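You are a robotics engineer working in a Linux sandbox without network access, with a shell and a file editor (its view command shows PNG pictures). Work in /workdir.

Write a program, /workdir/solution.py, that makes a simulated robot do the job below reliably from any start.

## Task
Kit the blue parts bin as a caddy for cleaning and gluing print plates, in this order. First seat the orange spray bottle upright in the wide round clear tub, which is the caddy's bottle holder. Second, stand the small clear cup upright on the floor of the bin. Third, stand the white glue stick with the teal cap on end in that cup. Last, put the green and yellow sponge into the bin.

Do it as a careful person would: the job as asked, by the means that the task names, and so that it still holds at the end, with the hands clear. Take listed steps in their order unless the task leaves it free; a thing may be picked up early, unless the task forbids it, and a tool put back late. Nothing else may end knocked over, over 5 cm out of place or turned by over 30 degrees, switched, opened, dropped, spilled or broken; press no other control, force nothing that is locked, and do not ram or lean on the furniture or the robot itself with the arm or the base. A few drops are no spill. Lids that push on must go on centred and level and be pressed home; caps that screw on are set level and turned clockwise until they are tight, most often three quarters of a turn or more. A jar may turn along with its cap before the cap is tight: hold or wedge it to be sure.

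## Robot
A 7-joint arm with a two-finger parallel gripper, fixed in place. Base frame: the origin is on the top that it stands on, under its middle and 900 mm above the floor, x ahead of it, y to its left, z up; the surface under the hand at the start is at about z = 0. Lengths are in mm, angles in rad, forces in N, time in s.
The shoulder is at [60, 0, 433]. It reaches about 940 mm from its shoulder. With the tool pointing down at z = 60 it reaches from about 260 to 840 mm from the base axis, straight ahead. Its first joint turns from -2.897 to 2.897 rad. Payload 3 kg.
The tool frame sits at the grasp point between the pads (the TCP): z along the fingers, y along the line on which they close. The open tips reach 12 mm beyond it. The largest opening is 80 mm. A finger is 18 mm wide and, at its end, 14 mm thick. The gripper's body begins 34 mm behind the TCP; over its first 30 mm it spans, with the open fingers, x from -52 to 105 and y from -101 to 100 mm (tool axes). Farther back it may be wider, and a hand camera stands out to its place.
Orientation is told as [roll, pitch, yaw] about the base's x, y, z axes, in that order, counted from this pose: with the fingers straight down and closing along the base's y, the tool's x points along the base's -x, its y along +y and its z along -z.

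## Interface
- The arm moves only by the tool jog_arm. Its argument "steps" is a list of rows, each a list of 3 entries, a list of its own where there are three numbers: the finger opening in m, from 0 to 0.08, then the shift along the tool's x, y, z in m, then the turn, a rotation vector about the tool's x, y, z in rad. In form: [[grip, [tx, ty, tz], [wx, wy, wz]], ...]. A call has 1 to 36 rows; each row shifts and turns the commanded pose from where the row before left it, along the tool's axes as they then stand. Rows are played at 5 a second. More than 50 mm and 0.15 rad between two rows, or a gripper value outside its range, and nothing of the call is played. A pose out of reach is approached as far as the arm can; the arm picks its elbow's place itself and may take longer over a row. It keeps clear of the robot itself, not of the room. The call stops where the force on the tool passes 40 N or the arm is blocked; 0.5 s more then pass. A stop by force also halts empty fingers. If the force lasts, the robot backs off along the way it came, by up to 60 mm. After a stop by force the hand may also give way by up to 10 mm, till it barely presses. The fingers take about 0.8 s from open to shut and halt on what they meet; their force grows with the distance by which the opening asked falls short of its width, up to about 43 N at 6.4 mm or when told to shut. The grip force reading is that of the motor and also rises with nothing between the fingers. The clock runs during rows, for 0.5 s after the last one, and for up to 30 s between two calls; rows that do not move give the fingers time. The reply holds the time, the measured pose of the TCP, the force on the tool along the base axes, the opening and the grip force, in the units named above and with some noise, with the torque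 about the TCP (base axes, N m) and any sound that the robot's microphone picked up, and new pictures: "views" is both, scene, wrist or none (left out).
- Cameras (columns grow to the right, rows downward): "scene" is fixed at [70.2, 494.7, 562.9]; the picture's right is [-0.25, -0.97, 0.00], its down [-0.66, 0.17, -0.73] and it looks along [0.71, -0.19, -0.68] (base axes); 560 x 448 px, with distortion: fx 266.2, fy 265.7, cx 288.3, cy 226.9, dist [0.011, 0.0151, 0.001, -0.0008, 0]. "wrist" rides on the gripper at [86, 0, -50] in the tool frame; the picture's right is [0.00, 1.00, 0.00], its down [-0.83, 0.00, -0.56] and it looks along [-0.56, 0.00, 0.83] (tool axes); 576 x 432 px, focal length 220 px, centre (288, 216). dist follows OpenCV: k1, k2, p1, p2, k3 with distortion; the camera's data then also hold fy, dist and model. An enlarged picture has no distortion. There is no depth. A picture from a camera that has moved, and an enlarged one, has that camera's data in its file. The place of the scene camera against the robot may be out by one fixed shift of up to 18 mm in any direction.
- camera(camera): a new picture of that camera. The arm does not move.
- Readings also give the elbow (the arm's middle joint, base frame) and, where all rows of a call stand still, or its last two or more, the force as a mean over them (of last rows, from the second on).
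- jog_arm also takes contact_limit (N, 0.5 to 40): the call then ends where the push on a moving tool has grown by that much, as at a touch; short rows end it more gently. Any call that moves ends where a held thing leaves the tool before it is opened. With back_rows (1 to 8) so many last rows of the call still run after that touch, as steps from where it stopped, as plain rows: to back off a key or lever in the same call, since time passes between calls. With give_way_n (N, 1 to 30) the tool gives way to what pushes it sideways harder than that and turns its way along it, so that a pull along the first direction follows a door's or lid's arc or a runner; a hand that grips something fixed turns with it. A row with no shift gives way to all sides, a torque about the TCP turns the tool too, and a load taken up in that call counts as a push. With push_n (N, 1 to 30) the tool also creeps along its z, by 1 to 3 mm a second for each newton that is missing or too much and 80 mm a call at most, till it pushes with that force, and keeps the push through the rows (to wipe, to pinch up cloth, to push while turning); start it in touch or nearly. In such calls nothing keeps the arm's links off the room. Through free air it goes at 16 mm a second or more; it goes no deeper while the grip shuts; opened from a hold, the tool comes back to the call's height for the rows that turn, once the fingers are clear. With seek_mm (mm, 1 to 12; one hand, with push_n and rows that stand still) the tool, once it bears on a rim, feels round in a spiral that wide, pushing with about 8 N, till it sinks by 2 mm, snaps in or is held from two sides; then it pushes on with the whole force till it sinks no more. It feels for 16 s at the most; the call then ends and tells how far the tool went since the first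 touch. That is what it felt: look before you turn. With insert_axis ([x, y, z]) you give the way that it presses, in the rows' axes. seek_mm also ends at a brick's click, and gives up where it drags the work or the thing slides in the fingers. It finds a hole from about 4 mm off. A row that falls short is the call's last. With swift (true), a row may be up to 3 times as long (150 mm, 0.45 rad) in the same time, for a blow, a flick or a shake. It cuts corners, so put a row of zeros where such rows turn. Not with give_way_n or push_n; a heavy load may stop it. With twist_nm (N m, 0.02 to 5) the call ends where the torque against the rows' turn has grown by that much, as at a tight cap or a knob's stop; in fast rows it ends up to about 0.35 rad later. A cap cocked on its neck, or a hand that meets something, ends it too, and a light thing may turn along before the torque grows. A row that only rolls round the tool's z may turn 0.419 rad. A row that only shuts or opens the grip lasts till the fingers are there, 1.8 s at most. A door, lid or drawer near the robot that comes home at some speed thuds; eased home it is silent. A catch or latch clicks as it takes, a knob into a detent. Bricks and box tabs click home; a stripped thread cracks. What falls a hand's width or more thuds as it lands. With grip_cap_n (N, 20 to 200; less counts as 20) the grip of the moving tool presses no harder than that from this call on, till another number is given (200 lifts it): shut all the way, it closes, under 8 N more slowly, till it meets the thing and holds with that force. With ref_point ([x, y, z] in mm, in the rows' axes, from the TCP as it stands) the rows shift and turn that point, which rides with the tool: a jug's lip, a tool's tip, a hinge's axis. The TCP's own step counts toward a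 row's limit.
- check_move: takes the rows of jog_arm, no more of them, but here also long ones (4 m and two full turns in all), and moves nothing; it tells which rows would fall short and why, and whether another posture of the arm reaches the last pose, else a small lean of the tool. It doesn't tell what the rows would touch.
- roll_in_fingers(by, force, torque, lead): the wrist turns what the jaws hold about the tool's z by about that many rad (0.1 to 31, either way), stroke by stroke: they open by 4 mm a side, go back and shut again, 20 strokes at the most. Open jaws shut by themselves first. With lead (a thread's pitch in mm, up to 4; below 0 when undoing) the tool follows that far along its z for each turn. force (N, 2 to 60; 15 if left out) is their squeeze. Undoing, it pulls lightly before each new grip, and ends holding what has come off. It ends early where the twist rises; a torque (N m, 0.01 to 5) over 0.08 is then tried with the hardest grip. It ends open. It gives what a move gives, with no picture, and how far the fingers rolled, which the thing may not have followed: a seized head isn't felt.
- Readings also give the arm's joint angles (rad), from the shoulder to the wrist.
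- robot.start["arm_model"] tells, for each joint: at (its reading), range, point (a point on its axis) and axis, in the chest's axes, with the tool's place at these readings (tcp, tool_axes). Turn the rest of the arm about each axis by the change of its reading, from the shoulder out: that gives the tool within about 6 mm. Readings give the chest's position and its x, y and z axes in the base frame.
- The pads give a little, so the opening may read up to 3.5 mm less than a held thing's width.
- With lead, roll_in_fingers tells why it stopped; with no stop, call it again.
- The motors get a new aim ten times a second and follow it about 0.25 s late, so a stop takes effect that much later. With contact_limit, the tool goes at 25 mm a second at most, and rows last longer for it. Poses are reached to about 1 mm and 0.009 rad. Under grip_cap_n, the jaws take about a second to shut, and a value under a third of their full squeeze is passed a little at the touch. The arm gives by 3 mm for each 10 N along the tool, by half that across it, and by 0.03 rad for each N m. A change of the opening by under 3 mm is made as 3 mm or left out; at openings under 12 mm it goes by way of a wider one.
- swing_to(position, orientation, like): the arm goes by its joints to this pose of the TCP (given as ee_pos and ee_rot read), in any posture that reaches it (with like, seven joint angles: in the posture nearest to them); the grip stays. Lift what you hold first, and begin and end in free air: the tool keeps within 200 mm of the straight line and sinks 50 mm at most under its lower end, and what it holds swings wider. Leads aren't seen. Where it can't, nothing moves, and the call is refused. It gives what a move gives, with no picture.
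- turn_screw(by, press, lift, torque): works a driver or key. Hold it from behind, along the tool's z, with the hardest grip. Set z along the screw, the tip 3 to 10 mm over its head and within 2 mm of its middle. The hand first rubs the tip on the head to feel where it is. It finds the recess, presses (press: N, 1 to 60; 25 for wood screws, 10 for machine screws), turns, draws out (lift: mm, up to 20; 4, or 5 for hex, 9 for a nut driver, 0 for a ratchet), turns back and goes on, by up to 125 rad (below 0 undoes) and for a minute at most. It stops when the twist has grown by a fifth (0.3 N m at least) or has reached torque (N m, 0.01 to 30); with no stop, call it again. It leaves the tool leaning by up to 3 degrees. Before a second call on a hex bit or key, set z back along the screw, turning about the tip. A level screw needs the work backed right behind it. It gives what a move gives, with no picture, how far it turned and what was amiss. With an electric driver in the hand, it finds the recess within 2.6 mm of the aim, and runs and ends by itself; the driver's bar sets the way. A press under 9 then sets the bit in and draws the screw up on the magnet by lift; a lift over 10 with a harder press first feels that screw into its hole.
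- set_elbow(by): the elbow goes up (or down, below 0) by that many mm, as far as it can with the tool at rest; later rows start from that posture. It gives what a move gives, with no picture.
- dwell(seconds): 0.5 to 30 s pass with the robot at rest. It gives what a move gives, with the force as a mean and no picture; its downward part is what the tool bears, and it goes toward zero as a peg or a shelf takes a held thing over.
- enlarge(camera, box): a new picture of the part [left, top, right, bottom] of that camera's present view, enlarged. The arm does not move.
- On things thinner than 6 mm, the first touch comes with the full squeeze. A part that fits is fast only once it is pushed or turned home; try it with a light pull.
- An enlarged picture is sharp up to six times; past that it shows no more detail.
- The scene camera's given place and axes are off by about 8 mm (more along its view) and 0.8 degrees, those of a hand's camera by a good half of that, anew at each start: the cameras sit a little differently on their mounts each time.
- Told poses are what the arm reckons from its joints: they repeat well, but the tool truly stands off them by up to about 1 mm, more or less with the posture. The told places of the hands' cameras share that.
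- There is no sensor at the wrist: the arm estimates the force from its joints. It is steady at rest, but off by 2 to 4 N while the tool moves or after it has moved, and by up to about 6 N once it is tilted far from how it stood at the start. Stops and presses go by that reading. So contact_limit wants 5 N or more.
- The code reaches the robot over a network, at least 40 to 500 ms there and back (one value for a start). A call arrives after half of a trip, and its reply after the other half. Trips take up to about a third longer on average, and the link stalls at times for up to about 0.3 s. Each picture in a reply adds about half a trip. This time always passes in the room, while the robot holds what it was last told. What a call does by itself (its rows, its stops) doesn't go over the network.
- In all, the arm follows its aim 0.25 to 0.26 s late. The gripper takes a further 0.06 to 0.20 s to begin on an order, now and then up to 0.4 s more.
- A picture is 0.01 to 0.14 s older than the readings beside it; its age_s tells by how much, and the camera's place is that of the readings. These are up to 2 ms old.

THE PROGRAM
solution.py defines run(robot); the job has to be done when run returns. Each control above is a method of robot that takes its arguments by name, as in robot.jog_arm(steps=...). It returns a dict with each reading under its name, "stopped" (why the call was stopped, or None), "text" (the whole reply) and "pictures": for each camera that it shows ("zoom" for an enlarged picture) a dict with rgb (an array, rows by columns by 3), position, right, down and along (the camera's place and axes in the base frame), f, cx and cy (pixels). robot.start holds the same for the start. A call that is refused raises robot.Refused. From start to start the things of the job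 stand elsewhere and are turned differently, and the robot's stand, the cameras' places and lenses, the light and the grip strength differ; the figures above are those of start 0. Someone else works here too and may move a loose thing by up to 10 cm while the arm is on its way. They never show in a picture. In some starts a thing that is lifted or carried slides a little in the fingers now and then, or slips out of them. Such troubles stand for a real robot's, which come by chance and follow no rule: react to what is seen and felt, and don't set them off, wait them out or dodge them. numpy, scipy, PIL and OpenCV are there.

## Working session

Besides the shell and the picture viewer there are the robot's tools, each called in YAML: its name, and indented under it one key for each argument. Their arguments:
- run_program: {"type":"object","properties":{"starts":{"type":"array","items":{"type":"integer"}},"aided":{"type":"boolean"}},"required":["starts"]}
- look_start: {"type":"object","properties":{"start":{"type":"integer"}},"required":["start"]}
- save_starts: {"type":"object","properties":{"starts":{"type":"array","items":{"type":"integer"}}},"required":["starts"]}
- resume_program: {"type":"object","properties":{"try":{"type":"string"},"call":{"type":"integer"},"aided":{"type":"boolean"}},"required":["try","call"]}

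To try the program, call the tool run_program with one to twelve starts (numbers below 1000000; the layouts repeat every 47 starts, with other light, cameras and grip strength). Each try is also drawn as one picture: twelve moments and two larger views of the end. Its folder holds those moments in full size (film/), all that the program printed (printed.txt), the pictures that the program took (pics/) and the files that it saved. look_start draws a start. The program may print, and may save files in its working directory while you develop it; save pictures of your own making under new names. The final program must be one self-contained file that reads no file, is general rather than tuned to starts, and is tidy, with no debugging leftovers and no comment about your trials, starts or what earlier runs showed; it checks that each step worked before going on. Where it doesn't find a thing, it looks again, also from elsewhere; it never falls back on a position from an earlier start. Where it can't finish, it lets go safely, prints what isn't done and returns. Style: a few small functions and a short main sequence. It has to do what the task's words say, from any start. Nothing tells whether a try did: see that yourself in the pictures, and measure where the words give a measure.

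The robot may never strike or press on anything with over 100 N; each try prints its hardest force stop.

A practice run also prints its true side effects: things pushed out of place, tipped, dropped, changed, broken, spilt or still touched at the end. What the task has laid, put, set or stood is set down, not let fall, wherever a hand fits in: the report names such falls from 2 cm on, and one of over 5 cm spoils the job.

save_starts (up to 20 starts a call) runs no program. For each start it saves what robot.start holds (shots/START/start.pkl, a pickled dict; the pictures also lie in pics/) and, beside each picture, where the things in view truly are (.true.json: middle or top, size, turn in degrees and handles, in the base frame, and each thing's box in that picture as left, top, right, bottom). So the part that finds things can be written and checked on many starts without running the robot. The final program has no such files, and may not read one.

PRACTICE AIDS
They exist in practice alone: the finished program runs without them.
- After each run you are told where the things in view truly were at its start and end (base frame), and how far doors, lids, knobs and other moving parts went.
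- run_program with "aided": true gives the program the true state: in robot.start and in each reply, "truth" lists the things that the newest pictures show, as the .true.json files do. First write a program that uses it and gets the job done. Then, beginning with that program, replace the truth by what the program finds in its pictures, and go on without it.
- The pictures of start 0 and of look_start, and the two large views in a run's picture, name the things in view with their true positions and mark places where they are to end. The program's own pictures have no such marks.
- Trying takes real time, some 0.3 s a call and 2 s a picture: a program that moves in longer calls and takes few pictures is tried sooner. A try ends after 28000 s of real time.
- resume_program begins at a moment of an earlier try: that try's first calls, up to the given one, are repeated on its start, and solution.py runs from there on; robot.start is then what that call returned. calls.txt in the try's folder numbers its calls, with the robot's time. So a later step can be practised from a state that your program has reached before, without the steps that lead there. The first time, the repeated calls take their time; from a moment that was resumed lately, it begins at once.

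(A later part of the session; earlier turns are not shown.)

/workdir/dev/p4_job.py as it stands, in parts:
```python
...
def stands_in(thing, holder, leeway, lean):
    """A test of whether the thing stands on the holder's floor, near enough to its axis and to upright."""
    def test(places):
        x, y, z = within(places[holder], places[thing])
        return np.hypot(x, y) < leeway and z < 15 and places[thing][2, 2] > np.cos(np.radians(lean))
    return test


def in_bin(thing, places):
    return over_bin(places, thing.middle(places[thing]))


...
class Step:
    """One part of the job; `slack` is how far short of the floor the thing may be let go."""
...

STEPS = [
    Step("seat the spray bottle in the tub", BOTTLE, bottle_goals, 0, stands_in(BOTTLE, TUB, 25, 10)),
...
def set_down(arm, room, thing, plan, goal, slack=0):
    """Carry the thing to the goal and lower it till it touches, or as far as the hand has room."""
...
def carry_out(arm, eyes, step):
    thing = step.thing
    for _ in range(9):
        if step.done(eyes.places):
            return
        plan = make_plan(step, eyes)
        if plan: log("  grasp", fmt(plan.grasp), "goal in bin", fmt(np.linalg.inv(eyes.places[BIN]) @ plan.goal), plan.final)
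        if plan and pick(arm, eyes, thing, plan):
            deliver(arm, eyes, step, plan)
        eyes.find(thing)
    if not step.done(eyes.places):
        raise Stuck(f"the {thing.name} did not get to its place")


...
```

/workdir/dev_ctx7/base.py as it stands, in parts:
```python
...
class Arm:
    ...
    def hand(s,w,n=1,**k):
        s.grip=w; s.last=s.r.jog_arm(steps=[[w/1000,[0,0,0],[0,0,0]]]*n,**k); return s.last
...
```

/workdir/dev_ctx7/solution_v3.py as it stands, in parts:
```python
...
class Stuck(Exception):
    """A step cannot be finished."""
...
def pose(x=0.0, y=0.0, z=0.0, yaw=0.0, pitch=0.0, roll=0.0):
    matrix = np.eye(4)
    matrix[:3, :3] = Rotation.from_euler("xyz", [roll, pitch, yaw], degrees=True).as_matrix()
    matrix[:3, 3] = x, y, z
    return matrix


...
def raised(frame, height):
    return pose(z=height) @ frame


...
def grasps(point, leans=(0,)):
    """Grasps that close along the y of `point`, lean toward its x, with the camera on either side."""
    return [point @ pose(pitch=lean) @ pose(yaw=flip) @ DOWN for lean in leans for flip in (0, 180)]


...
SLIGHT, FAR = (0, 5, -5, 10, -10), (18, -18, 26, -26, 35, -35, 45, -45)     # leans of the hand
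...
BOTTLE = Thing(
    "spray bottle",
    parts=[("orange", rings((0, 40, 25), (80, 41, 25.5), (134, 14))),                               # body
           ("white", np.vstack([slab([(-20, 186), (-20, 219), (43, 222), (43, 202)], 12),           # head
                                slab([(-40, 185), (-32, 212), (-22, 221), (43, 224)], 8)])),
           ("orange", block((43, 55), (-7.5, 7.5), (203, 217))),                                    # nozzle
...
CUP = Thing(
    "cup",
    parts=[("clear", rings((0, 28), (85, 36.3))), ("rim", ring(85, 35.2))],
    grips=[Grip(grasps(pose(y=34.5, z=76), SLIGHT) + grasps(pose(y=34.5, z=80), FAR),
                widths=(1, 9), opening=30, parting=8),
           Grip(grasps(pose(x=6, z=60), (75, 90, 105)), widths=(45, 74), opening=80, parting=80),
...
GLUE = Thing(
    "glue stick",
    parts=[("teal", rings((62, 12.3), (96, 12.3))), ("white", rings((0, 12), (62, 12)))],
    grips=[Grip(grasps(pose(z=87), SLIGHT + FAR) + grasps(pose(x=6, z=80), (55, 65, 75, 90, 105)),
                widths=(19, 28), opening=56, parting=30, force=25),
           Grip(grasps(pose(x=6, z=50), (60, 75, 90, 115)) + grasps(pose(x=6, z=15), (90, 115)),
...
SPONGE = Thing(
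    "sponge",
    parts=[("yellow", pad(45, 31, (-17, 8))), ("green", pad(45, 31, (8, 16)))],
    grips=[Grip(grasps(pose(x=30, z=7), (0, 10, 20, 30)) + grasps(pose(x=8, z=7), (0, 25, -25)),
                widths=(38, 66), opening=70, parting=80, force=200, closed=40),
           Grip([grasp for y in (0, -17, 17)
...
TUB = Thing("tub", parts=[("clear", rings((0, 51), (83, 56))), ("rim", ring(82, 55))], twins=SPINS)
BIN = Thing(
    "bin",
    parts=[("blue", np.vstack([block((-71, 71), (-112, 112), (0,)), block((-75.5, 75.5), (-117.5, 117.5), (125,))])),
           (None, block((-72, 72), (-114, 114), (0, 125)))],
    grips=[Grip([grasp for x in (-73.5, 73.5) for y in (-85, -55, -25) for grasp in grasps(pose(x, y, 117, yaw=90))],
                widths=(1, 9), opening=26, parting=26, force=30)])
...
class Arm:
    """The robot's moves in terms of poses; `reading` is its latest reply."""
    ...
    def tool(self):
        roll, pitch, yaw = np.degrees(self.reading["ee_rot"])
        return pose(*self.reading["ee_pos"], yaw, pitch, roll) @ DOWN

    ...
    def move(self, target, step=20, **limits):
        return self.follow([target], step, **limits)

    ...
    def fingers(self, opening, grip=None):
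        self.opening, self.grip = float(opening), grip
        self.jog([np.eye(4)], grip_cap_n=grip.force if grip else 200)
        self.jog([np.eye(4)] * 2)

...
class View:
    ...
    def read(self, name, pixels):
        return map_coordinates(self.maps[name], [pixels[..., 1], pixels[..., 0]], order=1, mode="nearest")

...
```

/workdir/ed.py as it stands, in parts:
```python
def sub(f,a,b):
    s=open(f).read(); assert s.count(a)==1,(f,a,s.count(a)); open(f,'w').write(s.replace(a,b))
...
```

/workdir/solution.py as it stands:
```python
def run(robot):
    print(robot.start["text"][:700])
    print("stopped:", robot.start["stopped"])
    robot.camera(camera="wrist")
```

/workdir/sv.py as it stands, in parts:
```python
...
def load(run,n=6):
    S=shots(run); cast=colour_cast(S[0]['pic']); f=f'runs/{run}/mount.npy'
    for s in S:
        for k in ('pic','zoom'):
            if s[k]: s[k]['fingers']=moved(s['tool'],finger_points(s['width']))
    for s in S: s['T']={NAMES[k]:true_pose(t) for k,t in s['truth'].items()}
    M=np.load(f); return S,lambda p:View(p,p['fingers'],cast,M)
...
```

resume_program:
  try: "049_start1064"
  call: 204

```text
start 1064: the program ran to its end; ended at 455 s after 1 calls; force stops 0; side effects: none; picture: runs/053_start1064/film.png
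truly, at the start (base frame, mm): alcohol spray bottle middle [597.0, 698.0, 112.0], turned 178.0 degrees; sample tub middle [778.0, 354.0, 45.0], turned -135.0 degrees; rinsing cup middle [462.0, 434.0, 43.0], turned 27.0 degrees; sample bin top [813.0, 389.0, 4.0], turned -45.0 degrees; glue stick middle [282.0, 158.0, 49.0], turned 139.0 degrees; sponge middle [595.0, 393.0, 16.0]; parts bin middle [813.0, 389.0, 63.0], turned -45.0 degrees; plastic scraper middle [521.0, 203.0, 6.0], turned -135.0 degrees; kitchen scale middle [470.0, 81.0, 9.0], turned -135.0 degrees; squirrel figurine middle [611.0, 119.0, 28.0], turned 175.0 degrees; sanding block middle [566.0, 255.0, 15.0], turned -47.0 degrees; kitchen scale tare button middle [371.0, 103.0, 19.0], slid to -0.0 (shut 0.0, open 2.0); printed box lid middle [693.0, 226.0, 11.0], turned -135.0 degrees; cracked print middle [370.0, 2.0, 14.0], turned -155.0 degrees; cracked print middle [314.0, 58.0, 17.0], turned -120.0 degrees; toy sailboat middle [425.0, -51.0, 24.0], turned -125.0 degrees
truly, at the end (base frame, mm): alcohol spray bottle middle [806.0, 386.0, 120.0], turned -165.0 degrees; sample tub middle [803.0, 376.0, 45.0], turned -125.0 degrees; rinsing cup middle [702.0, 333.0, 47.0], turned 17.0 degrees; sample bin top [775.0, 363.0, 4.0], turned -45.0 degrees; glue stick middle [282.0, 158.0, 49.0], turned 139.0 degrees; sponge middle [595.0, 393.0, 16.0]; parts bin middle [775.0, 363.0, 63.0], turned -45.0 degrees; printed box lid middle [682.0, 216.0, 11.0], turned -135.0 degrees; chick figurine middle [673.0, 430.0, 20.0], turned -105.0 degrees; scrap tin middle [803.0, 173.0, 30.0], turned -135.0 degrees; sanding block middle [566.0, 255.0, 15.0], turned -47.0 degrees; fox figurine middle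 [705.0, 468.0, 25.0], turned -145.0 degrees; print offcut middle [812.0, 156.0, 9.0], turned -123.0 degrees; squirrel figurine middle [611.0, 119.0, 28.0], turned 175.0 degrees; plastic scraper middle [521.0, 203.0, 6.0], turned -135.0 degrees; plastic mug middle [816.0, 47.0, 55.0], turned 165.0 degrees
truly, parts that move: kitchen scale tare button slides from 0 (shut) to 2 (open) mm: -0 at the start, -0 to -0 on the way, -0 at the end; small spray bottle trigger turns from 0 (shut) to 20 (open) degrees: -0 at the start, -0 to -0 on the way, -0 at the end
time: 455.0
ee_pos: [719.0, 305.5, 138.7]
ee_rot: [0.0, 0.002, 0.515]
force: [0.1, -1.4, -1.5]
ft_torque: [0.13, 0.17, -0.1]
width: 7.2
finger_force: 0.1
joint angles: [0.524, 0.948, -0.115, 1.391, 0.129, 0.813, -0.147]
elbow: [328.1, 144.0, 550.8]
joints allow a turn about the tool's z of: [2.443, -3.84]
chest position: [-0.0, -0.1, 433.0]
chest axes: [[1.0, 0.0, 0.0], [0.0, 1.0, 0.0], [0.0, 0.0, 1.0]]
stopped: None
```

```bash
cd /workdir && python - <<'EOF'
import cv2,numpy as np
d='runs/049_start1064/pics/'
rows=[]
for ns in (('240_zoom','244_zoom','248_zoom'),('279_zoom','283_zoom','288_zoom'),('353_zoom','358_zoom','362_zoom')):
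    t=[]
    for n in ns:
        im=cv2.imread(d+n+'.png'); s=min(430/im.shape[1],340/im.shape[0]); im=cv2.resize(im,None,fx=s,fy=s,interpolation=cv2.INTER_AREA)
        o=np.zeros((342,432,3),np.uint8); o[:im.shape[0],:im.shape[1]]=im
        cv2.putText(o,n,(4,16),0,0.5,(255,255,255),1); t.append(o)
    rows.append(np.hstack(t))
cv2.imwrite('/tmp/z1064.png',np.vstack(rows))
EOF
sed -n 260,322p runs/049_start1064/calls.txt | cut -c1-60 | paste - - - -
```

```text
260 576.4 s jog_arm	261 578.1 s jog_arm	262 579.1 s jog_arm	263 579.3 s camera
264 580.9 s jog_arm	265 581.0 s camera	266 588.3 s jog_arm	267 594.3 s jog_arm
268 595.2 s jog_arm	269 597.6 s jog_arm	270 598.9 s jog_arm	271 599.9 s jog_arm
272 601.7 s jog_arm	273 608.8 s jog_arm	274 615.9 s jog_arm	275 616.9 s jog_arm
276 617.8 s set_elbow	277 618.7 s jog_arm	278 618.8 s enlarge	279 626.0 s jog_arm
280 626.9 s jog_arm	281 627.8 s set_elbow	282 628.7 s jog_arm	283 628.8 s enlarge
284 636.0 s jog_arm	285 637.0 s set_elbow	286 637.8 s jog_arm	287 638.0 s enlarge
288 647.4 s jog_arm	289 648.4 s set_elbow	290 653.0 s jog_arm	291 653.9 s set_elbow
292 655.6 s jog_arm	293 655.7 s enlarge	294 657.2 s jog_arm	295 657.3 s enlarge
296 658.4 s jog_arm	297 660.8 s jog_arm	298 662.4 s jog_arm	299 663.5 s jog_arm
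300 663.6 s camera	301 665.2 s jog_arm	302 665.4 s camera	303 671.6 s jog_arm
304 672.6 s set_elbow	305 677.3 s jog_arm	306 679.8 s jog_arm	307 680.8 s jog_arm
308 681.9 s jog_arm	309 683.7 s jog_arm	310 690.8 s jog_arm	311 692.4 s jog_arm
312 693.4 s jog_arm	313 693.6 s enlarge	314 700.8 s jog_arm	315 701.6 s jog_arm
316 702.6 s set_elbow	317 703.4 s jog_arm	318 703.6 s enlarge	319 710.8 s jog_arm
320 711.9 s set_elbow	321 712.8 s jog_arm	322 712.9 s enlarge	
```

View /tmp/z1064.png

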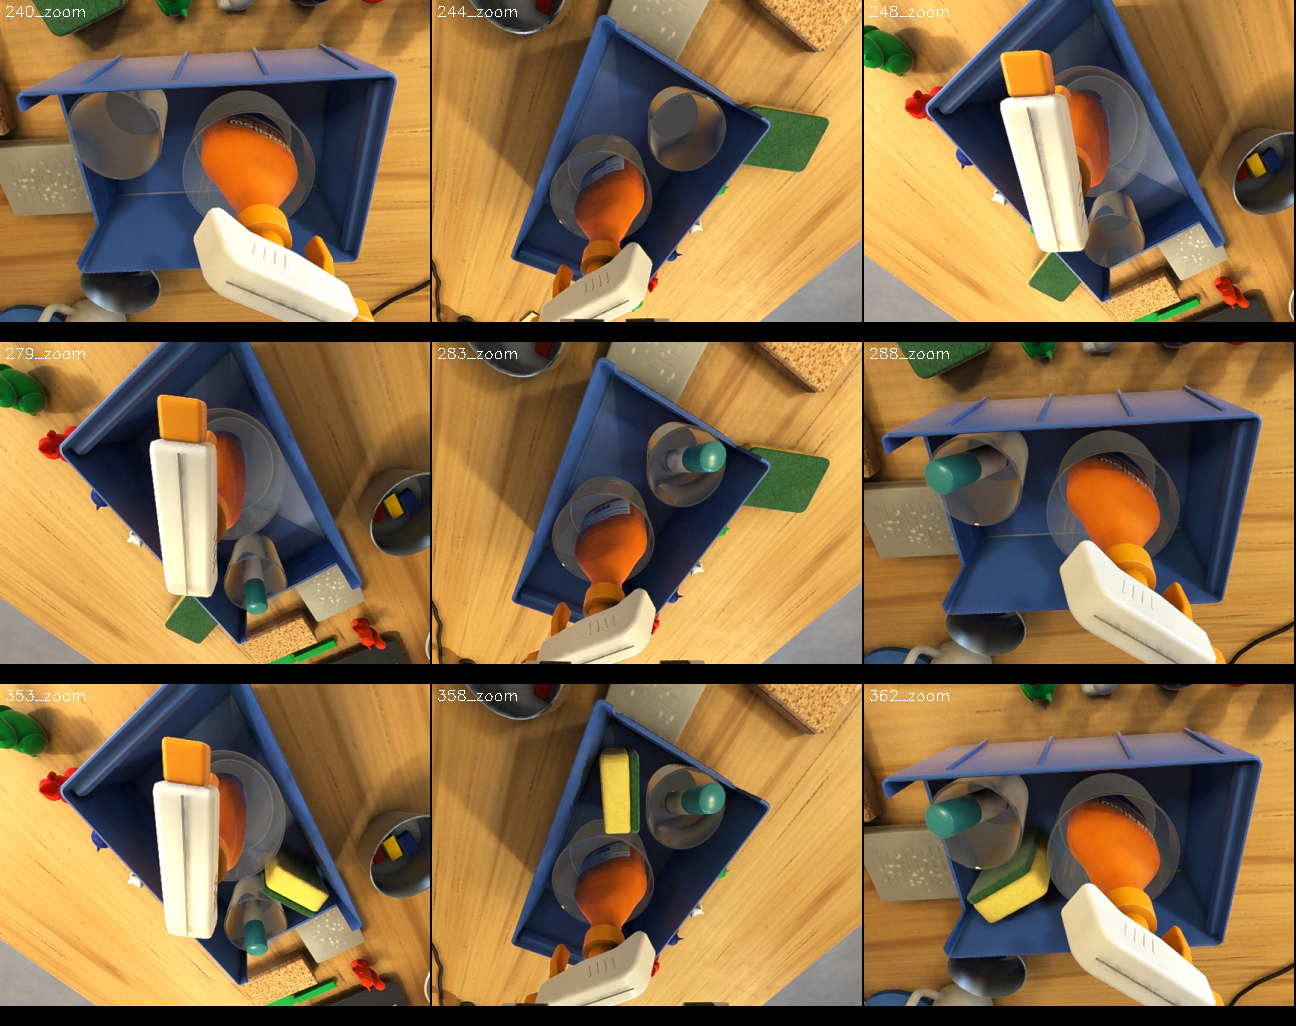

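resume_program:
  try: "049_start1064"
  call: 235

```text
start 1064: the program ran to its end; ended at 525 s after 1 calls; force stops 0; side effects: glue stick is still touched; spray is still touched; picture: runs/054_start1064/film.png
truly, at the start (base frame, mm): alcohol spray bottle middle [597.0, 698.0, 112.0], turned 178.0 degrees; sample tub middle [778.0, 354.0, 45.0], turned -135.0 degrees; rinsing cup middle [462.0, 434.0, 43.0], turned 27.0 degrees; sample bin top [813.0, 389.0, 4.0], turned -45.0 degrees; glue stick middle [282.0, 158.0, 49.0], turned 139.0 degrees; sponge middle [595.0, 393.0, 16.0]; parts bin middle [813.0, 389.0, 63.0], turned -45.0 degrees; plastic scraper middle [521.0, 203.0, 6.0], turned -135.0 degrees; kitchen scale middle [470.0, 81.0, 9.0], turned -135.0 degrees; squirrel figurine middle [611.0, 119.0, 28.0], turned 175.0 degrees; sanding block middle [566.0, 255.0, 15.0], turned -47.0 degrees; kitchen scale tare button middle [371.0, 103.0, 19.0], slid to -0.0 (shut 0.0, open 2.0); printed box lid middle [693.0, 226.0, 11.0], turned -135.0 degrees; cracked print middle [370.0, 2.0, 14.0], turned -155.0 degrees; cracked print middle [314.0, 58.0, 17.0], turned -120.0 degrees; toy sailboat middle [425.0, -51.0, 24.0], turned -125.0 degrees
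truly, at the end (base frame, mm): alcohol spray bottle middle [805.0, 388.0, 121.0], turned -173.0 degrees; sample tub middle [801.0, 377.0, 45.0], turned -125.0 degrees; rinsing cup middle [702.0, 333.0, 47.0], turned 17.0 degrees; sample bin top [775.0, 363.0, 4.0], turned -45.0 degrees; glue stick middle [703.0, 328.0, 57.0], turned 160.0 degrees; sponge middle [595.0, 393.0, 16.0]; parts bin middle [775.0, 363.0, 63.0], turned -45.0 degrees; chick figurine middle [673.0, 430.0, 20.0], turned -105.0 degrees; printed box lid middle [682.0, 216.0, 11.0], turned -135.0 degrees; sanding block middle [566.0, 255.0, 15.0], turned -47.0 degrees; scrap tin middle [803.0, 173.0, 30.0], turned -135.0 degrees; plastic scraper middle [521.0, 203.0, 6.0], turned -135.0 degrees; squirrel figurine middle [611.0, 119.0, 28.0], turned 175.0 degrees; plastic mug middle [816.0, 47.0, 55.0], turned 165.0 degrees; kitchen scale middle [470.0, 81.0, 9.0], turned -135.0 degrees; kitchen scale tare button middle [371.0, 103.0, 19.0], slid to -0.0 (shut 0.0, open 2.0)
truly, parts that move: kitchen scale tare button slides from 0 (shut) to 2 (open) mm: -0 at the start, -0 to -0 on the way, -0 at the end; green gear turns from 0 (shut) to 360 (open) degrees: -0 at the start, -0 to -0 on the way, -0 at the end; green gear turns from 0 (shut) to 360 (open) degrees: -0 at the start, -0 to -0 on the way, -0 at the end; green gear turns from 0 (shut) to 360 (open) degrees: -0 at the start, -0 to -0 on the way, -0 at the end; green sun gear turns from 0 (shut) to 360 (open) degrees: 0 at the start, 0 to 0 on the way, 0 at the end; green planet carrier turns from 0 (shut) to 360 (open) degrees: 0 at the start, 0 to 0 on the way, 0 at the end; green gear turns from 0 (shut) to 360 (open) degrees: -0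 at the start, -0 to -0 on the way, -0 at the end; green gear turns from 0 (shut) to 360 (open) degrees: -0 at the start, -0 to -0 on the way, -0 at the end
time: 524.6
ee_pos: [703.1, 327.8, 95.4]
ee_rot: [0.002, 0.087, 1.565]
force: [-0.1, -0.8, -0.7]
ft_torque: [0.04, 0.03, -0.06]
width: 24.7
finger_force: 25.2
joint angles: [0.361, 1.051, 0.164, 1.316, -0.298, 0.843, -0.913]
elbow: [350.1, 124.0, 518.8]
joints allow a turn about the tool's z of: [3.491, -2.967]
chest position: [-0.0, -0.1, 433.0]
chest axes: [[1.0, 0.0, 0.0], [0.0, 1.0, 0.0], [0.0, 0.0, 1.0]]
stopped: None
```

resume_program:
  try: "049_start1064"
  call: 238

```text
start 1064: the program ran to its end; ended at 529 s after 1 calls; force stops 0; side effects: bead cup is still touched; picture: runs/055_start1064/film.png
truly, at the start (base frame, mm): alcohol spray bottle middle [597.0, 698.0, 112.0], turned 178.0 degrees; sample tub middle [778.0, 354.0, 45.0], turned -135.0 degrees; rinsing cup middle [462.0, 434.0, 43.0], turned 27.0 degrees; sample bin top [813.0, 389.0, 4.0], turned -45.0 degrees; glue stick middle [282.0, 158.0, 49.0], turned 139.0 degrees; sponge middle [595.0, 393.0, 16.0]; parts bin middle [813.0, 389.0, 63.0], turned -45.0 degrees; plastic scraper middle [521.0, 203.0, 6.0], turned -135.0 degrees; kitchen scale middle [470.0, 81.0, 9.0], turned -135.0 degrees; squirrel figurine middle [611.0, 119.0, 28.0], turned 175.0 degrees; sanding block middle [566.0, 255.0, 15.0], turned -47.0 degrees; kitchen scale tare button middle [371.0, 103.0, 19.0], slid to -0.0 (shut 0.0, open 2.0); printed box lid middle [693.0, 226.0, 11.0], turned -135.0 degrees; cracked print middle [370.0, 2.0, 14.0], turned -155.0 degrees; cracked print middle [314.0, 58.0, 17.0], turned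 -120.0 degrees; toy sailboat middle [425.0, -51.0, 24.0], turned -125.0 degrees
truly, at the end (base frame, mm): alcohol spray bottle middle [805.0, 385.0, 120.0], turned -174.0 degrees; sample tub middle [801.0, 377.0, 45.0], turned -125.0 degrees; rinsing cup middle [702.0, 332.0, 92.0], turned 18.0 degrees; sample bin top [775.0, 363.0, 4.0], turned -45.0 degrees; glue stick middle [702.0, 329.0, 101.0], turned 160.0 degrees; sponge middle [595.0, 393.0, 16.0]; parts bin middle [775.0, 363.0, 63.0], turned -45.0 degrees; chick figurine middle [673.0, 430.0, 20.0], turned -105.0 degrees; printed box lid middle [682.0, 216.0, 11.0], turned -135.0 degrees; fox figurine middle [705.0, 468.0, 25.0], turned -145.0 degrees; sanding block middle [566.0, 255.0, 15.0], turned -47.0 degrees; scrap tin middle [803.0, 173.0, 30.0], turned -135.0 degrees; squirrel figurine middle [611.0, 119.0, 28.0], turned 175.0 degrees; plastic scraper middle [521.0, 203.0, 6.0], turned -135.0 degrees; plastic mug middle [816.0, 47.0, 55.0], turned 165.0 degrees; kitchen scale middle [470.0, 81.0, 9.0], turned -135.0 degrees
truly, parts that move: kitchen scale tare button slides from 0 (shut) to 2 (open) mm: -0 at the start, -0 to -0 on the way, -0 at the end
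time: 528.7
ee_pos: [702.4, 327.8, 140.3]
ee_rot: [0.005, 0.08, 1.565]
force: [1.0, -0.6, -1.9]
ft_torque: [0.09, 0.25, -0.05]
width: 29.3
finger_force: 0.1
joint angles: [0.346, 0.956, 0.183, 1.367, -0.284, 0.887, -0.923]
elbow: [342.1, 117.0, 548.8]
joints allow a turn about the tool's z of: [3.491, -2.967]
chest position: [-0.0, -0.1, 433.0]
chest axes: [[1.0, 0.0, 0.0], [0.0, 1.0, 0.0], [0.0, 0.0, 1.0]]
stopped: None
```

```bash
cd /workdir && cp dev_ctx7/solution_v3.py solution.py
cat ed.py; cat final.py; cat build.sh; ls dev
```

```text
def sub(f,a,b):
    s=open(f).read(); assert s.count(a)==1,(f,a,s.count(a)); open(f,'w').write(s.replace(a,b))
def between(f,a,b,new):
    s=open(f).read(); i=s.index(a); j=s.index(b,i); open(f,'w').write(s[:i]+new+s[j:])
G,P,F,S,J=('dev/'+n+'.py' for n in ('p1_geom','p2_plan','p3_fit','p3_see','p4_job'))
"""Join the dev parts without their logging."""
import re,ast
text=''.join(open(f'dev/{n}.py').read().rstrip('\n')+'\n\n\n' for n in ('p1_geom','p2_plan','p3_fit','p3_see','p4_job'))
out=[]
for l in text.rstrip('\n').split('\n'):
    s=l.strip()
    if re.match(r'(log|report|keep)\(',s) or re.match(r'(if|for) .*: log\(',s) or s=='robot = Spy(robot)' or s.startswith('finally: pickle'): continue
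    out.append(l.rstrip())
text='\n'.join(out)+'\n'
ast.parse(text)
for w in ('pickle','Spy','fmt(','report(','keep(','truth','open('): assert w not in text,w
assert not re.search(r'(?<![.\w])log\((?!red|blue)',text)
open('solution.py','w').write(text)
print(len(out),'lines;','long:',[(i+1,len(l)) for i,l in enumerate(out) if len(l)>120])
#!/bin/bash
cd /workdir; cat dev/p1_geom.py dev/p0_log.py dev/p2_plan.py dev/p3_fit.py dev/p3_see.py dev/p4_job.py $1 > solution.py; python3 -m py_compile solution.py
base.py
e1.py
e2.py
e3.py
e4.py
kin.py
p0_log.py
p1_geom.py
p2_plan.py
p3_fit.py
p3_see.py
p3_truth.py
p4_job.py
x_hook.py
x_lie.py
x_lieb.py
x_once.py
x_slip.py
```

```bash
cd /workdir && cat > dev/x_wedge.py <<'EOF'


def run(robot):
    arm = Arm(robot)
    arm.opening, arm.grip = 0.0, GLUE.grips[0]
    def truth():
        r = robot.camera(camera="wrist")
        return {t["name"].split()[-1]: np.round(t.get("middle", t.get("middle_mm", [0, 0, 0])), 1) for t in r["truth"] if t["name"] in ("glue stick", "rinsing cup")}, r["truth"]
    t, raw = truth()
    print([x for x in raw if x["name"] == "glue stick"])
    home = arm.tool.copy()
    def at(x, y, z, tilt=0):
        p = pose(x, y, z) @ pose(roll=tilt)
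        m = home.copy(); m[:3, 3] = 0
        return p @ m
    for dx, dy, h, tilt in [(0, -5, 7, 0), (0, -7, 7, 0), (0, -7, 5, 0), (0, 6, 7, 2), (4, 0, 7, -3), (-4, 3, 10, 3), (0, 0, 10, 5), (0, -5, 10, -5), (0, -6, 3, 0), (0, -6, 0, 0)]:
        cx, cy = t["cup"][:2]
        arm.move(raised(arm.tool, 12), 5)
        arm.move(at(cx + dx, cy + dy, 95.4 + h + 6, tilt), 5)
        arm.move(at(cx + dx, cy + dy, 95.4 + h, tilt), 3)
        before, _ = truth()
        arm.fingers(30)
        arm.move(raised(arm.tool, 30), 8)
        t, _ = truth()
        print((dx, dy, h, tilt), "held", before.get("stick"), "-> stick", t.get("stick"), "cup", t.get("cup"), flush=True)
        if t["cup"][2] > 50:
            break
        sx, sy = t["stick"][:2]
        arm.move(at(sx, sy, 125), 5)
        arm.move(at(sx, sy, 95.4), 3)
        arm.fingers(0, GLUE.grips[0])
EOF
cat dev_ctx7/solution_v3.py dev/x_wedge.py > solution.py; python -c "
import json;print(json.load(open(__import__('glob').glob('/workdir/shots/0/pics/*wrist.true.json')[0]))[:1] if 0 else open(__import__('glob').glob('/workdir/shots/0/pics/*wrist.true.json')[0]).read()[:500])"
```

```text
{"time_s": 0.0, "things": [{"name": "alcohol spray bottle", "centre": [222.0, 257.0, 112.0], "size": [99.0, 52.0, 225.0], "yaw": -167.0, "tilt": 0, "foot_top_z": [0.0, 225.0], "box": [126, 0, 240, 99]}, {"name": "sample tub", "centre": [636.0, 212.0, 45.0], "size": [110.0, 110.0, 82.0], "yaw": -135.0, "tilt": 0, "foot_top_z": [4.0, 86.0], "box": [201, 238, 248, 285]}, {"name": "rinsing cup", "centre": [434.0, 489.0, 43.0], "size": [72.0, 70.0, 85.0], "yaw": 53.0, "tilt": 0, "foot_top_z": [0.0, 8
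```

```bash
cd /workdir && python - <<'EOF'
from ed import sub
sub('dev/x_wedge.py','np.round(t.get("middle", t.get("middle_mm", [0, 0, 0])), 1)','np.r_[t["centre"], t["tilt"]]')
EOF
cat dev_ctx7/solution_v3.py dev/x_wedge.py > solution.py
```

```text
(no output)
```

resume_program:
  try: "049_start1064"
  call: 235
  aided: true

```text
start 1064: the program ran to its end; ended at 662 s after 121 calls; force stops 0; side effects: glue stick is still touched; picture: runs/056_start1064/film.png
truly, at the start (base frame, mm): alcohol spray bottle middle [597.0, 698.0, 112.0], turned 178.0 degrees; sample tub middle [778.0, 354.0, 45.0], turned -135.0 degrees; rinsing cup middle [462.0, 434.0, 43.0], turned 27.0 degrees; sample bin top [813.0, 389.0, 4.0], turned -45.0 degrees; glue stick middle [282.0, 158.0, 49.0], turned 139.0 degrees; sponge middle [595.0, 393.0, 16.0]; parts bin middle [813.0, 389.0, 63.0], turned -45.0 degrees; plastic scraper middle [521.0, 203.0, 6.0], turned -135.0 degrees; kitchen scale middle [470.0, 81.0, 9.0], turned -135.0 degrees; squirrel figurine middle [611.0, 119.0, 28.0], turned 175.0 degrees; sanding block middle [566.0, 255.0, 15.0], turned -47.0 degrees; kitchen scale tare button middle [371.0, 103.0, 19.0], slid to -0.0 (shut 0.0, open 2.0); printed box lid middle [693.0, 226.0, 11.0], turned -135.0 degrees; cracked print middle [370.0, 2.0, 14.0], turned -155.0 degrees; cracked print middle [314.0, 58.0, 17.0], turned -120.0 degrees; toy sailboat middle [425.0, -51.0, 24.0], turned -125.0 degrees
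truly, at the end (base frame, mm): alcohol spray bottle middle [805.0, 389.0, 120.0], turned 179.0 degrees; sample tub middle [800.0, 380.0, 45.0], turned -129.0 degrees; rinsing cup middle [716.0, 336.0, 47.0], turned 26.0 degrees; sample bin top [773.0, 364.0, 4.0], turned -46.0 degrees; glue stick middle [717.0, 331.0, 57.0], turned 168.0 degrees; sponge middle [595.0, 393.0, 16.0]; parts bin middle [773.0, 364.0, 63.0], turned -46.0 degrees; chick figurine middle [673.0, 430.0, 20.0], turned -105.0 degrees; printed box lid middle [681.0, 215.0, 11.0], turned -135.0 degrees; sanding block middle [566.0, 255.0, 15.0], turned -47.0 degrees; scrap tin middle [803.0, 173.0, 30.0], turned -135.0 degrees; squirrel figurine middle [611.0, 119.0, 28.0], turned 175.0 degrees; plastic scraper middle [521.0, 203.0, 6.0], turned -135.0 degrees; plastic mug middle [816.0, 47.0, 55.0], turned 165.0 degrees; kitchen scale middle [470.0, 81.0, 9.0], turned -135.0 degrees; kitchen scale tare button middle [371.0, 103.0, 19.0], slid to -0.0 (shut 0.0, open 2.0)
truly, parts that move: kitchen scale tare button slides from 0 (shut) to 2 (open) mm: -0 at the start, -0 to -0 on the way, -0 at the end
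[{'name': 'glue stick', 'centre': [703.0, 328.0, 57.0], 'size': [25.0, 24.0, 97.0], 'yaw': 160.0, 'tilt': 0, 'foot_top_z': [8.0, 105.0]}]
(0, -5, 7, 0) held [702. 329.  63.   0.] -> stick [702. 333.  57.   0.] cup [702. 333.  47.   0.]
(0, -7, 7, 0) held [701. 327.  64.   0.] -> stick [702. 326.  57.   0.] cup [702. 333.  47.   0.]
(0, -7, 5, 0) held [702. 327.  57.   0.] -> stick [702. 327.  57.   0.] cup [702. 334.  47.   0.]
(0, 6, 7, 2) held [702. 341.  60.   2.] -> stick [702. 343.  57.   0.] cup [704. 334.  47.   0.]
(4, 0, 7, -3) held [709. 332.  59.   4.] -> stick [710. 329.  57.   0.] cup [707. 335.  47.   0.]
(-4, 3, 10, 3) held [701. 340.  62.   3.] -> stick [699. 344.  57.   0.] cup [704. 336.  47.   0.]
(0, 0, 10, 5) held [704. 341.  61.   5.] -> stick [704. 345.  57.   0.] cup [707. 337.  47.   0.]
(0, -5, 10, -5) held [708. 327.  62.   6.] -> stick [710. 323.  57.   0.] cup [711. 337.  47.   0.]
(0, -6, 3, 0) held [711. 332.  56.   0.] -> stick [710. 332.  57.   0.] cup [713. 336.  47.   0.]
(0, -6, 0, 0) held [715. 331.  57.   1.] -> stick [717. 332.  57.   0.] cup [716. 337.  47.   0.]
```

```bash
cd /workdir && cp dev_ctx7/solution_v3.py solution.py && grep -n "slack" dev/*.py; grep -n "z=87" dev/*.py
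```

```text
dev/p4_job.py:89:    """One part of the job; `slack` is how far short of the floor the thing may be let go."""
dev/p4_job.py:93:    slack: int
dev/p4_job.py:126:    there = np.array([room.risk(raised(goals @ held, step.slack), grip.parting) for grip, _, held in options])
dev/p4_job.py:194:def set_down(arm, room, thing, plan, goal, slack=0):
dev/p4_job.py:197:    heights = np.arange(-3, slack + 1.0)
dev/p4_job.py:226:    elif set_down(arm, room, thing, plan, pose(*-shove) @ plan.goal, step.slack * plan.final):
dev/x_lie.py:4:def set_down(arm, room, thing, plan, goal, slack=0):
dev/x_lie.py:17:    return _set_down(arm, room, thing, plan, goal, slack)
dev/x_lieb.py:4:def set_down(arm, room, thing, plan, goal, slack=0):
dev/x_lieb.py:23:    return _set_down(arm, room, thing, plan, goal, slack)
dev/p1_geom.py:186:    grips=[Grip(grasps(pose(z=87), SLIGHT + FAR) + grasps(pose(x=6, z=80), (55, 65, 75, 90, 105)),
```

```bash
cd /workdir && python - <<'EOF'
from ed import *
sub(J,'''    """One part of the job; `slack` is how far short of the floor the thing may be let go."""''','''    """One part of the job; `heights` are those over the floor at which the thing may be let go."""''')
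sub(J,'    slack: int\n','    heights: range\n')
s=open(J).read()
i=s.index('STEPS = ['); j=s.index('\n\n\n',i)
print(s[i:j])
s=s[:i]+'''TOUCHING = range(-3, 1)
STEPS = [
    Step("seat the spray bottle in the tub", BOTTLE, bottle_goals, TOUCHING, stands_in(BOTTLE, TUB, 25, 10)),
    Step("stand the cup in the bin", CUP, cup_goals, range(-3, 19),
         lambda places: in_bin(CUP, places) and stands_in(CUP, BIN, 110, 10)(places)),
    Step("stand the glue stick in the cup", GLUE, glue_goals, range(7, 11),     # any lower, the fingers wedge in the cup
         stands_in(GLUE, CUP, 24, 28)),
    Step("put the sponge into the bin", SPONGE, sponge_goals, range(-3, 18), lambda places: in_bin(SPONGE, places))]'''+s[j:]
open(J,'w').write(s)
sub(J,'raised(goals @ held, step.slack)','raised(goals @ held, step.heights[-1])')
sub(J,'def set_down(arm, room, thing, plan, goal, slack=0):','def set_down(arm, room, thing, plan, goal, heights=TOUCHING):')
sub(J,'    heights = np.arange(-3, slack + 1.0)\n','')
sub(J,'step.slack * plan.final):','step.heights if plan.final else TOUCHING):')
sub(J,'''raise Stuck(f"the {thing.name} did not get to its place")''','''raise Stuck(f"the {thing.name} " + ("did not get to its place" if plan else "is out of the hand's reach"))''')
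sub(G,'grasps(pose(z=87), SLIGHT + FAR)','grasps(pose(z=88), SLIGHT + FAR)')
EOF
sed -n 190,212p dev/p4_job.py; python final.py; diff solution.py dev_ctx7/solution_v3.py
```

```text
STEPS = [
    Step("seat the spray bottle in the tub", BOTTLE, bottle_goals, 0, stands_in(BOTTLE, TUB, 25, 10)),
    Step("stand the cup in the bin", CUP, cup_goals, 18,
         lambda places: in_bin(CUP, places) and stands_in(CUP, BIN, 110, 10)(places)),
    Step("stand the glue stick in the cup", GLUE, glue_goals, 10, stands_in(GLUE, CUP, 24, 28)),
    Step("put the sponge into the bin", SPONGE, sponge_goals, 17, lambda places: in_bin(SPONGE, places))]
        return False
    after, score = eyes.sag(thing, raised(place, thing.gap))
    lever = np.hypot(*(moved(place, thing.parts[0][1]).mean(0) - arm.tool[:3, 3])[:2])
    return after - before < 10 + lever / 4 or score < Eyes.SURE     # held off its middle, it also hangs aslant


def set_down(arm, room, thing, plan, goal, heights=TOUCHING):
    """Carry the thing to the goal and lower it till it touches, or as far as the hand has room."""
    tool = goal @ plan.held
    gaps = clearance(np.array([raised(tool, height) for height in heights]), plan.grip.parting, room.points)
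    short = heights[np.argmax(gaps >= min(1.5, gaps.max()))]
    log("set down", thing.name, fmt(tool), "short by", short, "room", gaps[[0, -1]].round(1))
    load = moved(np.linalg.inv(plan.held), cloud(thing.corners))
    if not (arm.carry(tool, load, thing.gap, room.relief)
            and arm.move(raised(tool, thing.gap + short), 10, contact_limit=14)):
        return False
    arm.move(raised(tool, short), 3, contact_limit=8)
    return arm.holding


def shove_tub(arm, eyes, shove):
    """Slide the tub along the bin's floor with the bottle that is held in it."""
    start = raised(arm.tool, 5)
1145 lines; long: [(958, 121)]
186c186
<     grips=[Grip(grasps(pose(z=88), SLIGHT + FAR) + grasps(pose(x=6, z=80), (55, 65, 75, 90, 105)),
---
>     grips=[Grip(grasps(pose(z=87), SLIGHT + FAR) + grasps(pose(x=6, z=80), (55, 65, 75, 90, 105)),
945c945
<     """One part of the job; `heights` are those over the floor at which the thing may be let go."""
---
>     """One part of the job; `slack` is how far short of the floor the thing may be let go."""
949c949
<     heights: range
---
>     slack: int
953d952
< TOUCHING = range(-3, 1)
955,956c954,955
<     Step("seat the spray bottle in the tub", BOTTLE, bottle_goals, TOUCHING, stands_in(BOTTLE, TUB, 25, 10)),
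<     Step("stand the cup in the bin", CUP, cup_goals, range(-3, 19),
---
>     Step("seat the spray bottle in the tub", BOTTLE, bottle_goals, 0, stands_in(BOTTLE, TUB, 25, 10)),
>     Step("stand the cup in the bin", CUP, cup_goals, 18,
958,960c957,958
<     Step("stand the glue stick in the cup", GLUE, glue_goals, range(7, 11),     # any lower, the fingers wedge in the cup
<          stands_in(GLUE, CUP, 24, 28)),
<     Step("put the sponge into the bin", SPONGE, sponge_goals, range(-3, 18), lambda places: in_bin(SPONGE, places))]
---
>     Step("stand the glue stick in the cup", GLUE, glue_goals, 10, stands_in(GLUE, CUP, 24, 28)),
>     Step("put the sponge into the bin", SPONGE, sponge_goals, 17, lambda places: in_bin(SPONGE, places))]
984c982
<     there = np.array([room.risk(raised(goals @ held, step.heights[-1]), grip.parting) for grip, _, held in options])
---
>     there = np.array([room.risk(raised(goals @ held, step.slack), grip.parting) for grip, _, held in options])
1049c1047
< def set_down(arm, room, thing, plan, goal, heights=TOUCHING):
---
> def set_down(arm, room, thing, plan, goal, slack=0):
1051a1050
>     heights = np.arange(-3, slack + 1.0)
1078c1077
<     elif set_down(arm, room, thing, plan, pose(*-shove) @ plan.goal, step.heights if plan.final else TOUCHING):
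---
>     elif set_down(arm, room, thing, plan, pose(*-shove) @ plan.goal, step.slack * plan.final):
1105c1104
<         raise Stuck(f"the {thing.name} " + ("did not get to its place" if plan else "is out of the hand's reach"))
---
>         raise Stuck(f"the {thing.name} did not get to its place")
```

```bash
cd /workdir && python - <<'EOF'
from ed import *
sub(J,'range(7, 11),     # any lower, the fingers wedge in the cup','range(7, 11),     # the fingers open above the rim')
sub(J,'''"""Carry the thing to the goal and lower it till it touches, or as far as the hand has room."""''','''"""Carry the thing to the goal and lower it till it touches, or to the least height with room for the hand."""''')
EOF
python final.py && mkdir -p dev_ctx8 && cp solution.py dev_ctx8/solution_v4.py && cp dev/p*.py dev_ctx8/; python -m pyflakes solution.py 2>/dev/null; python -c "
print([(n, n%47) for n in (1064,1049,1111,1066,1067)])"
```

```text
1145 lines; long: []
[(1064, 30), (1049, 15), (1111, 30), (1066, 32), (1067, 33)]
```

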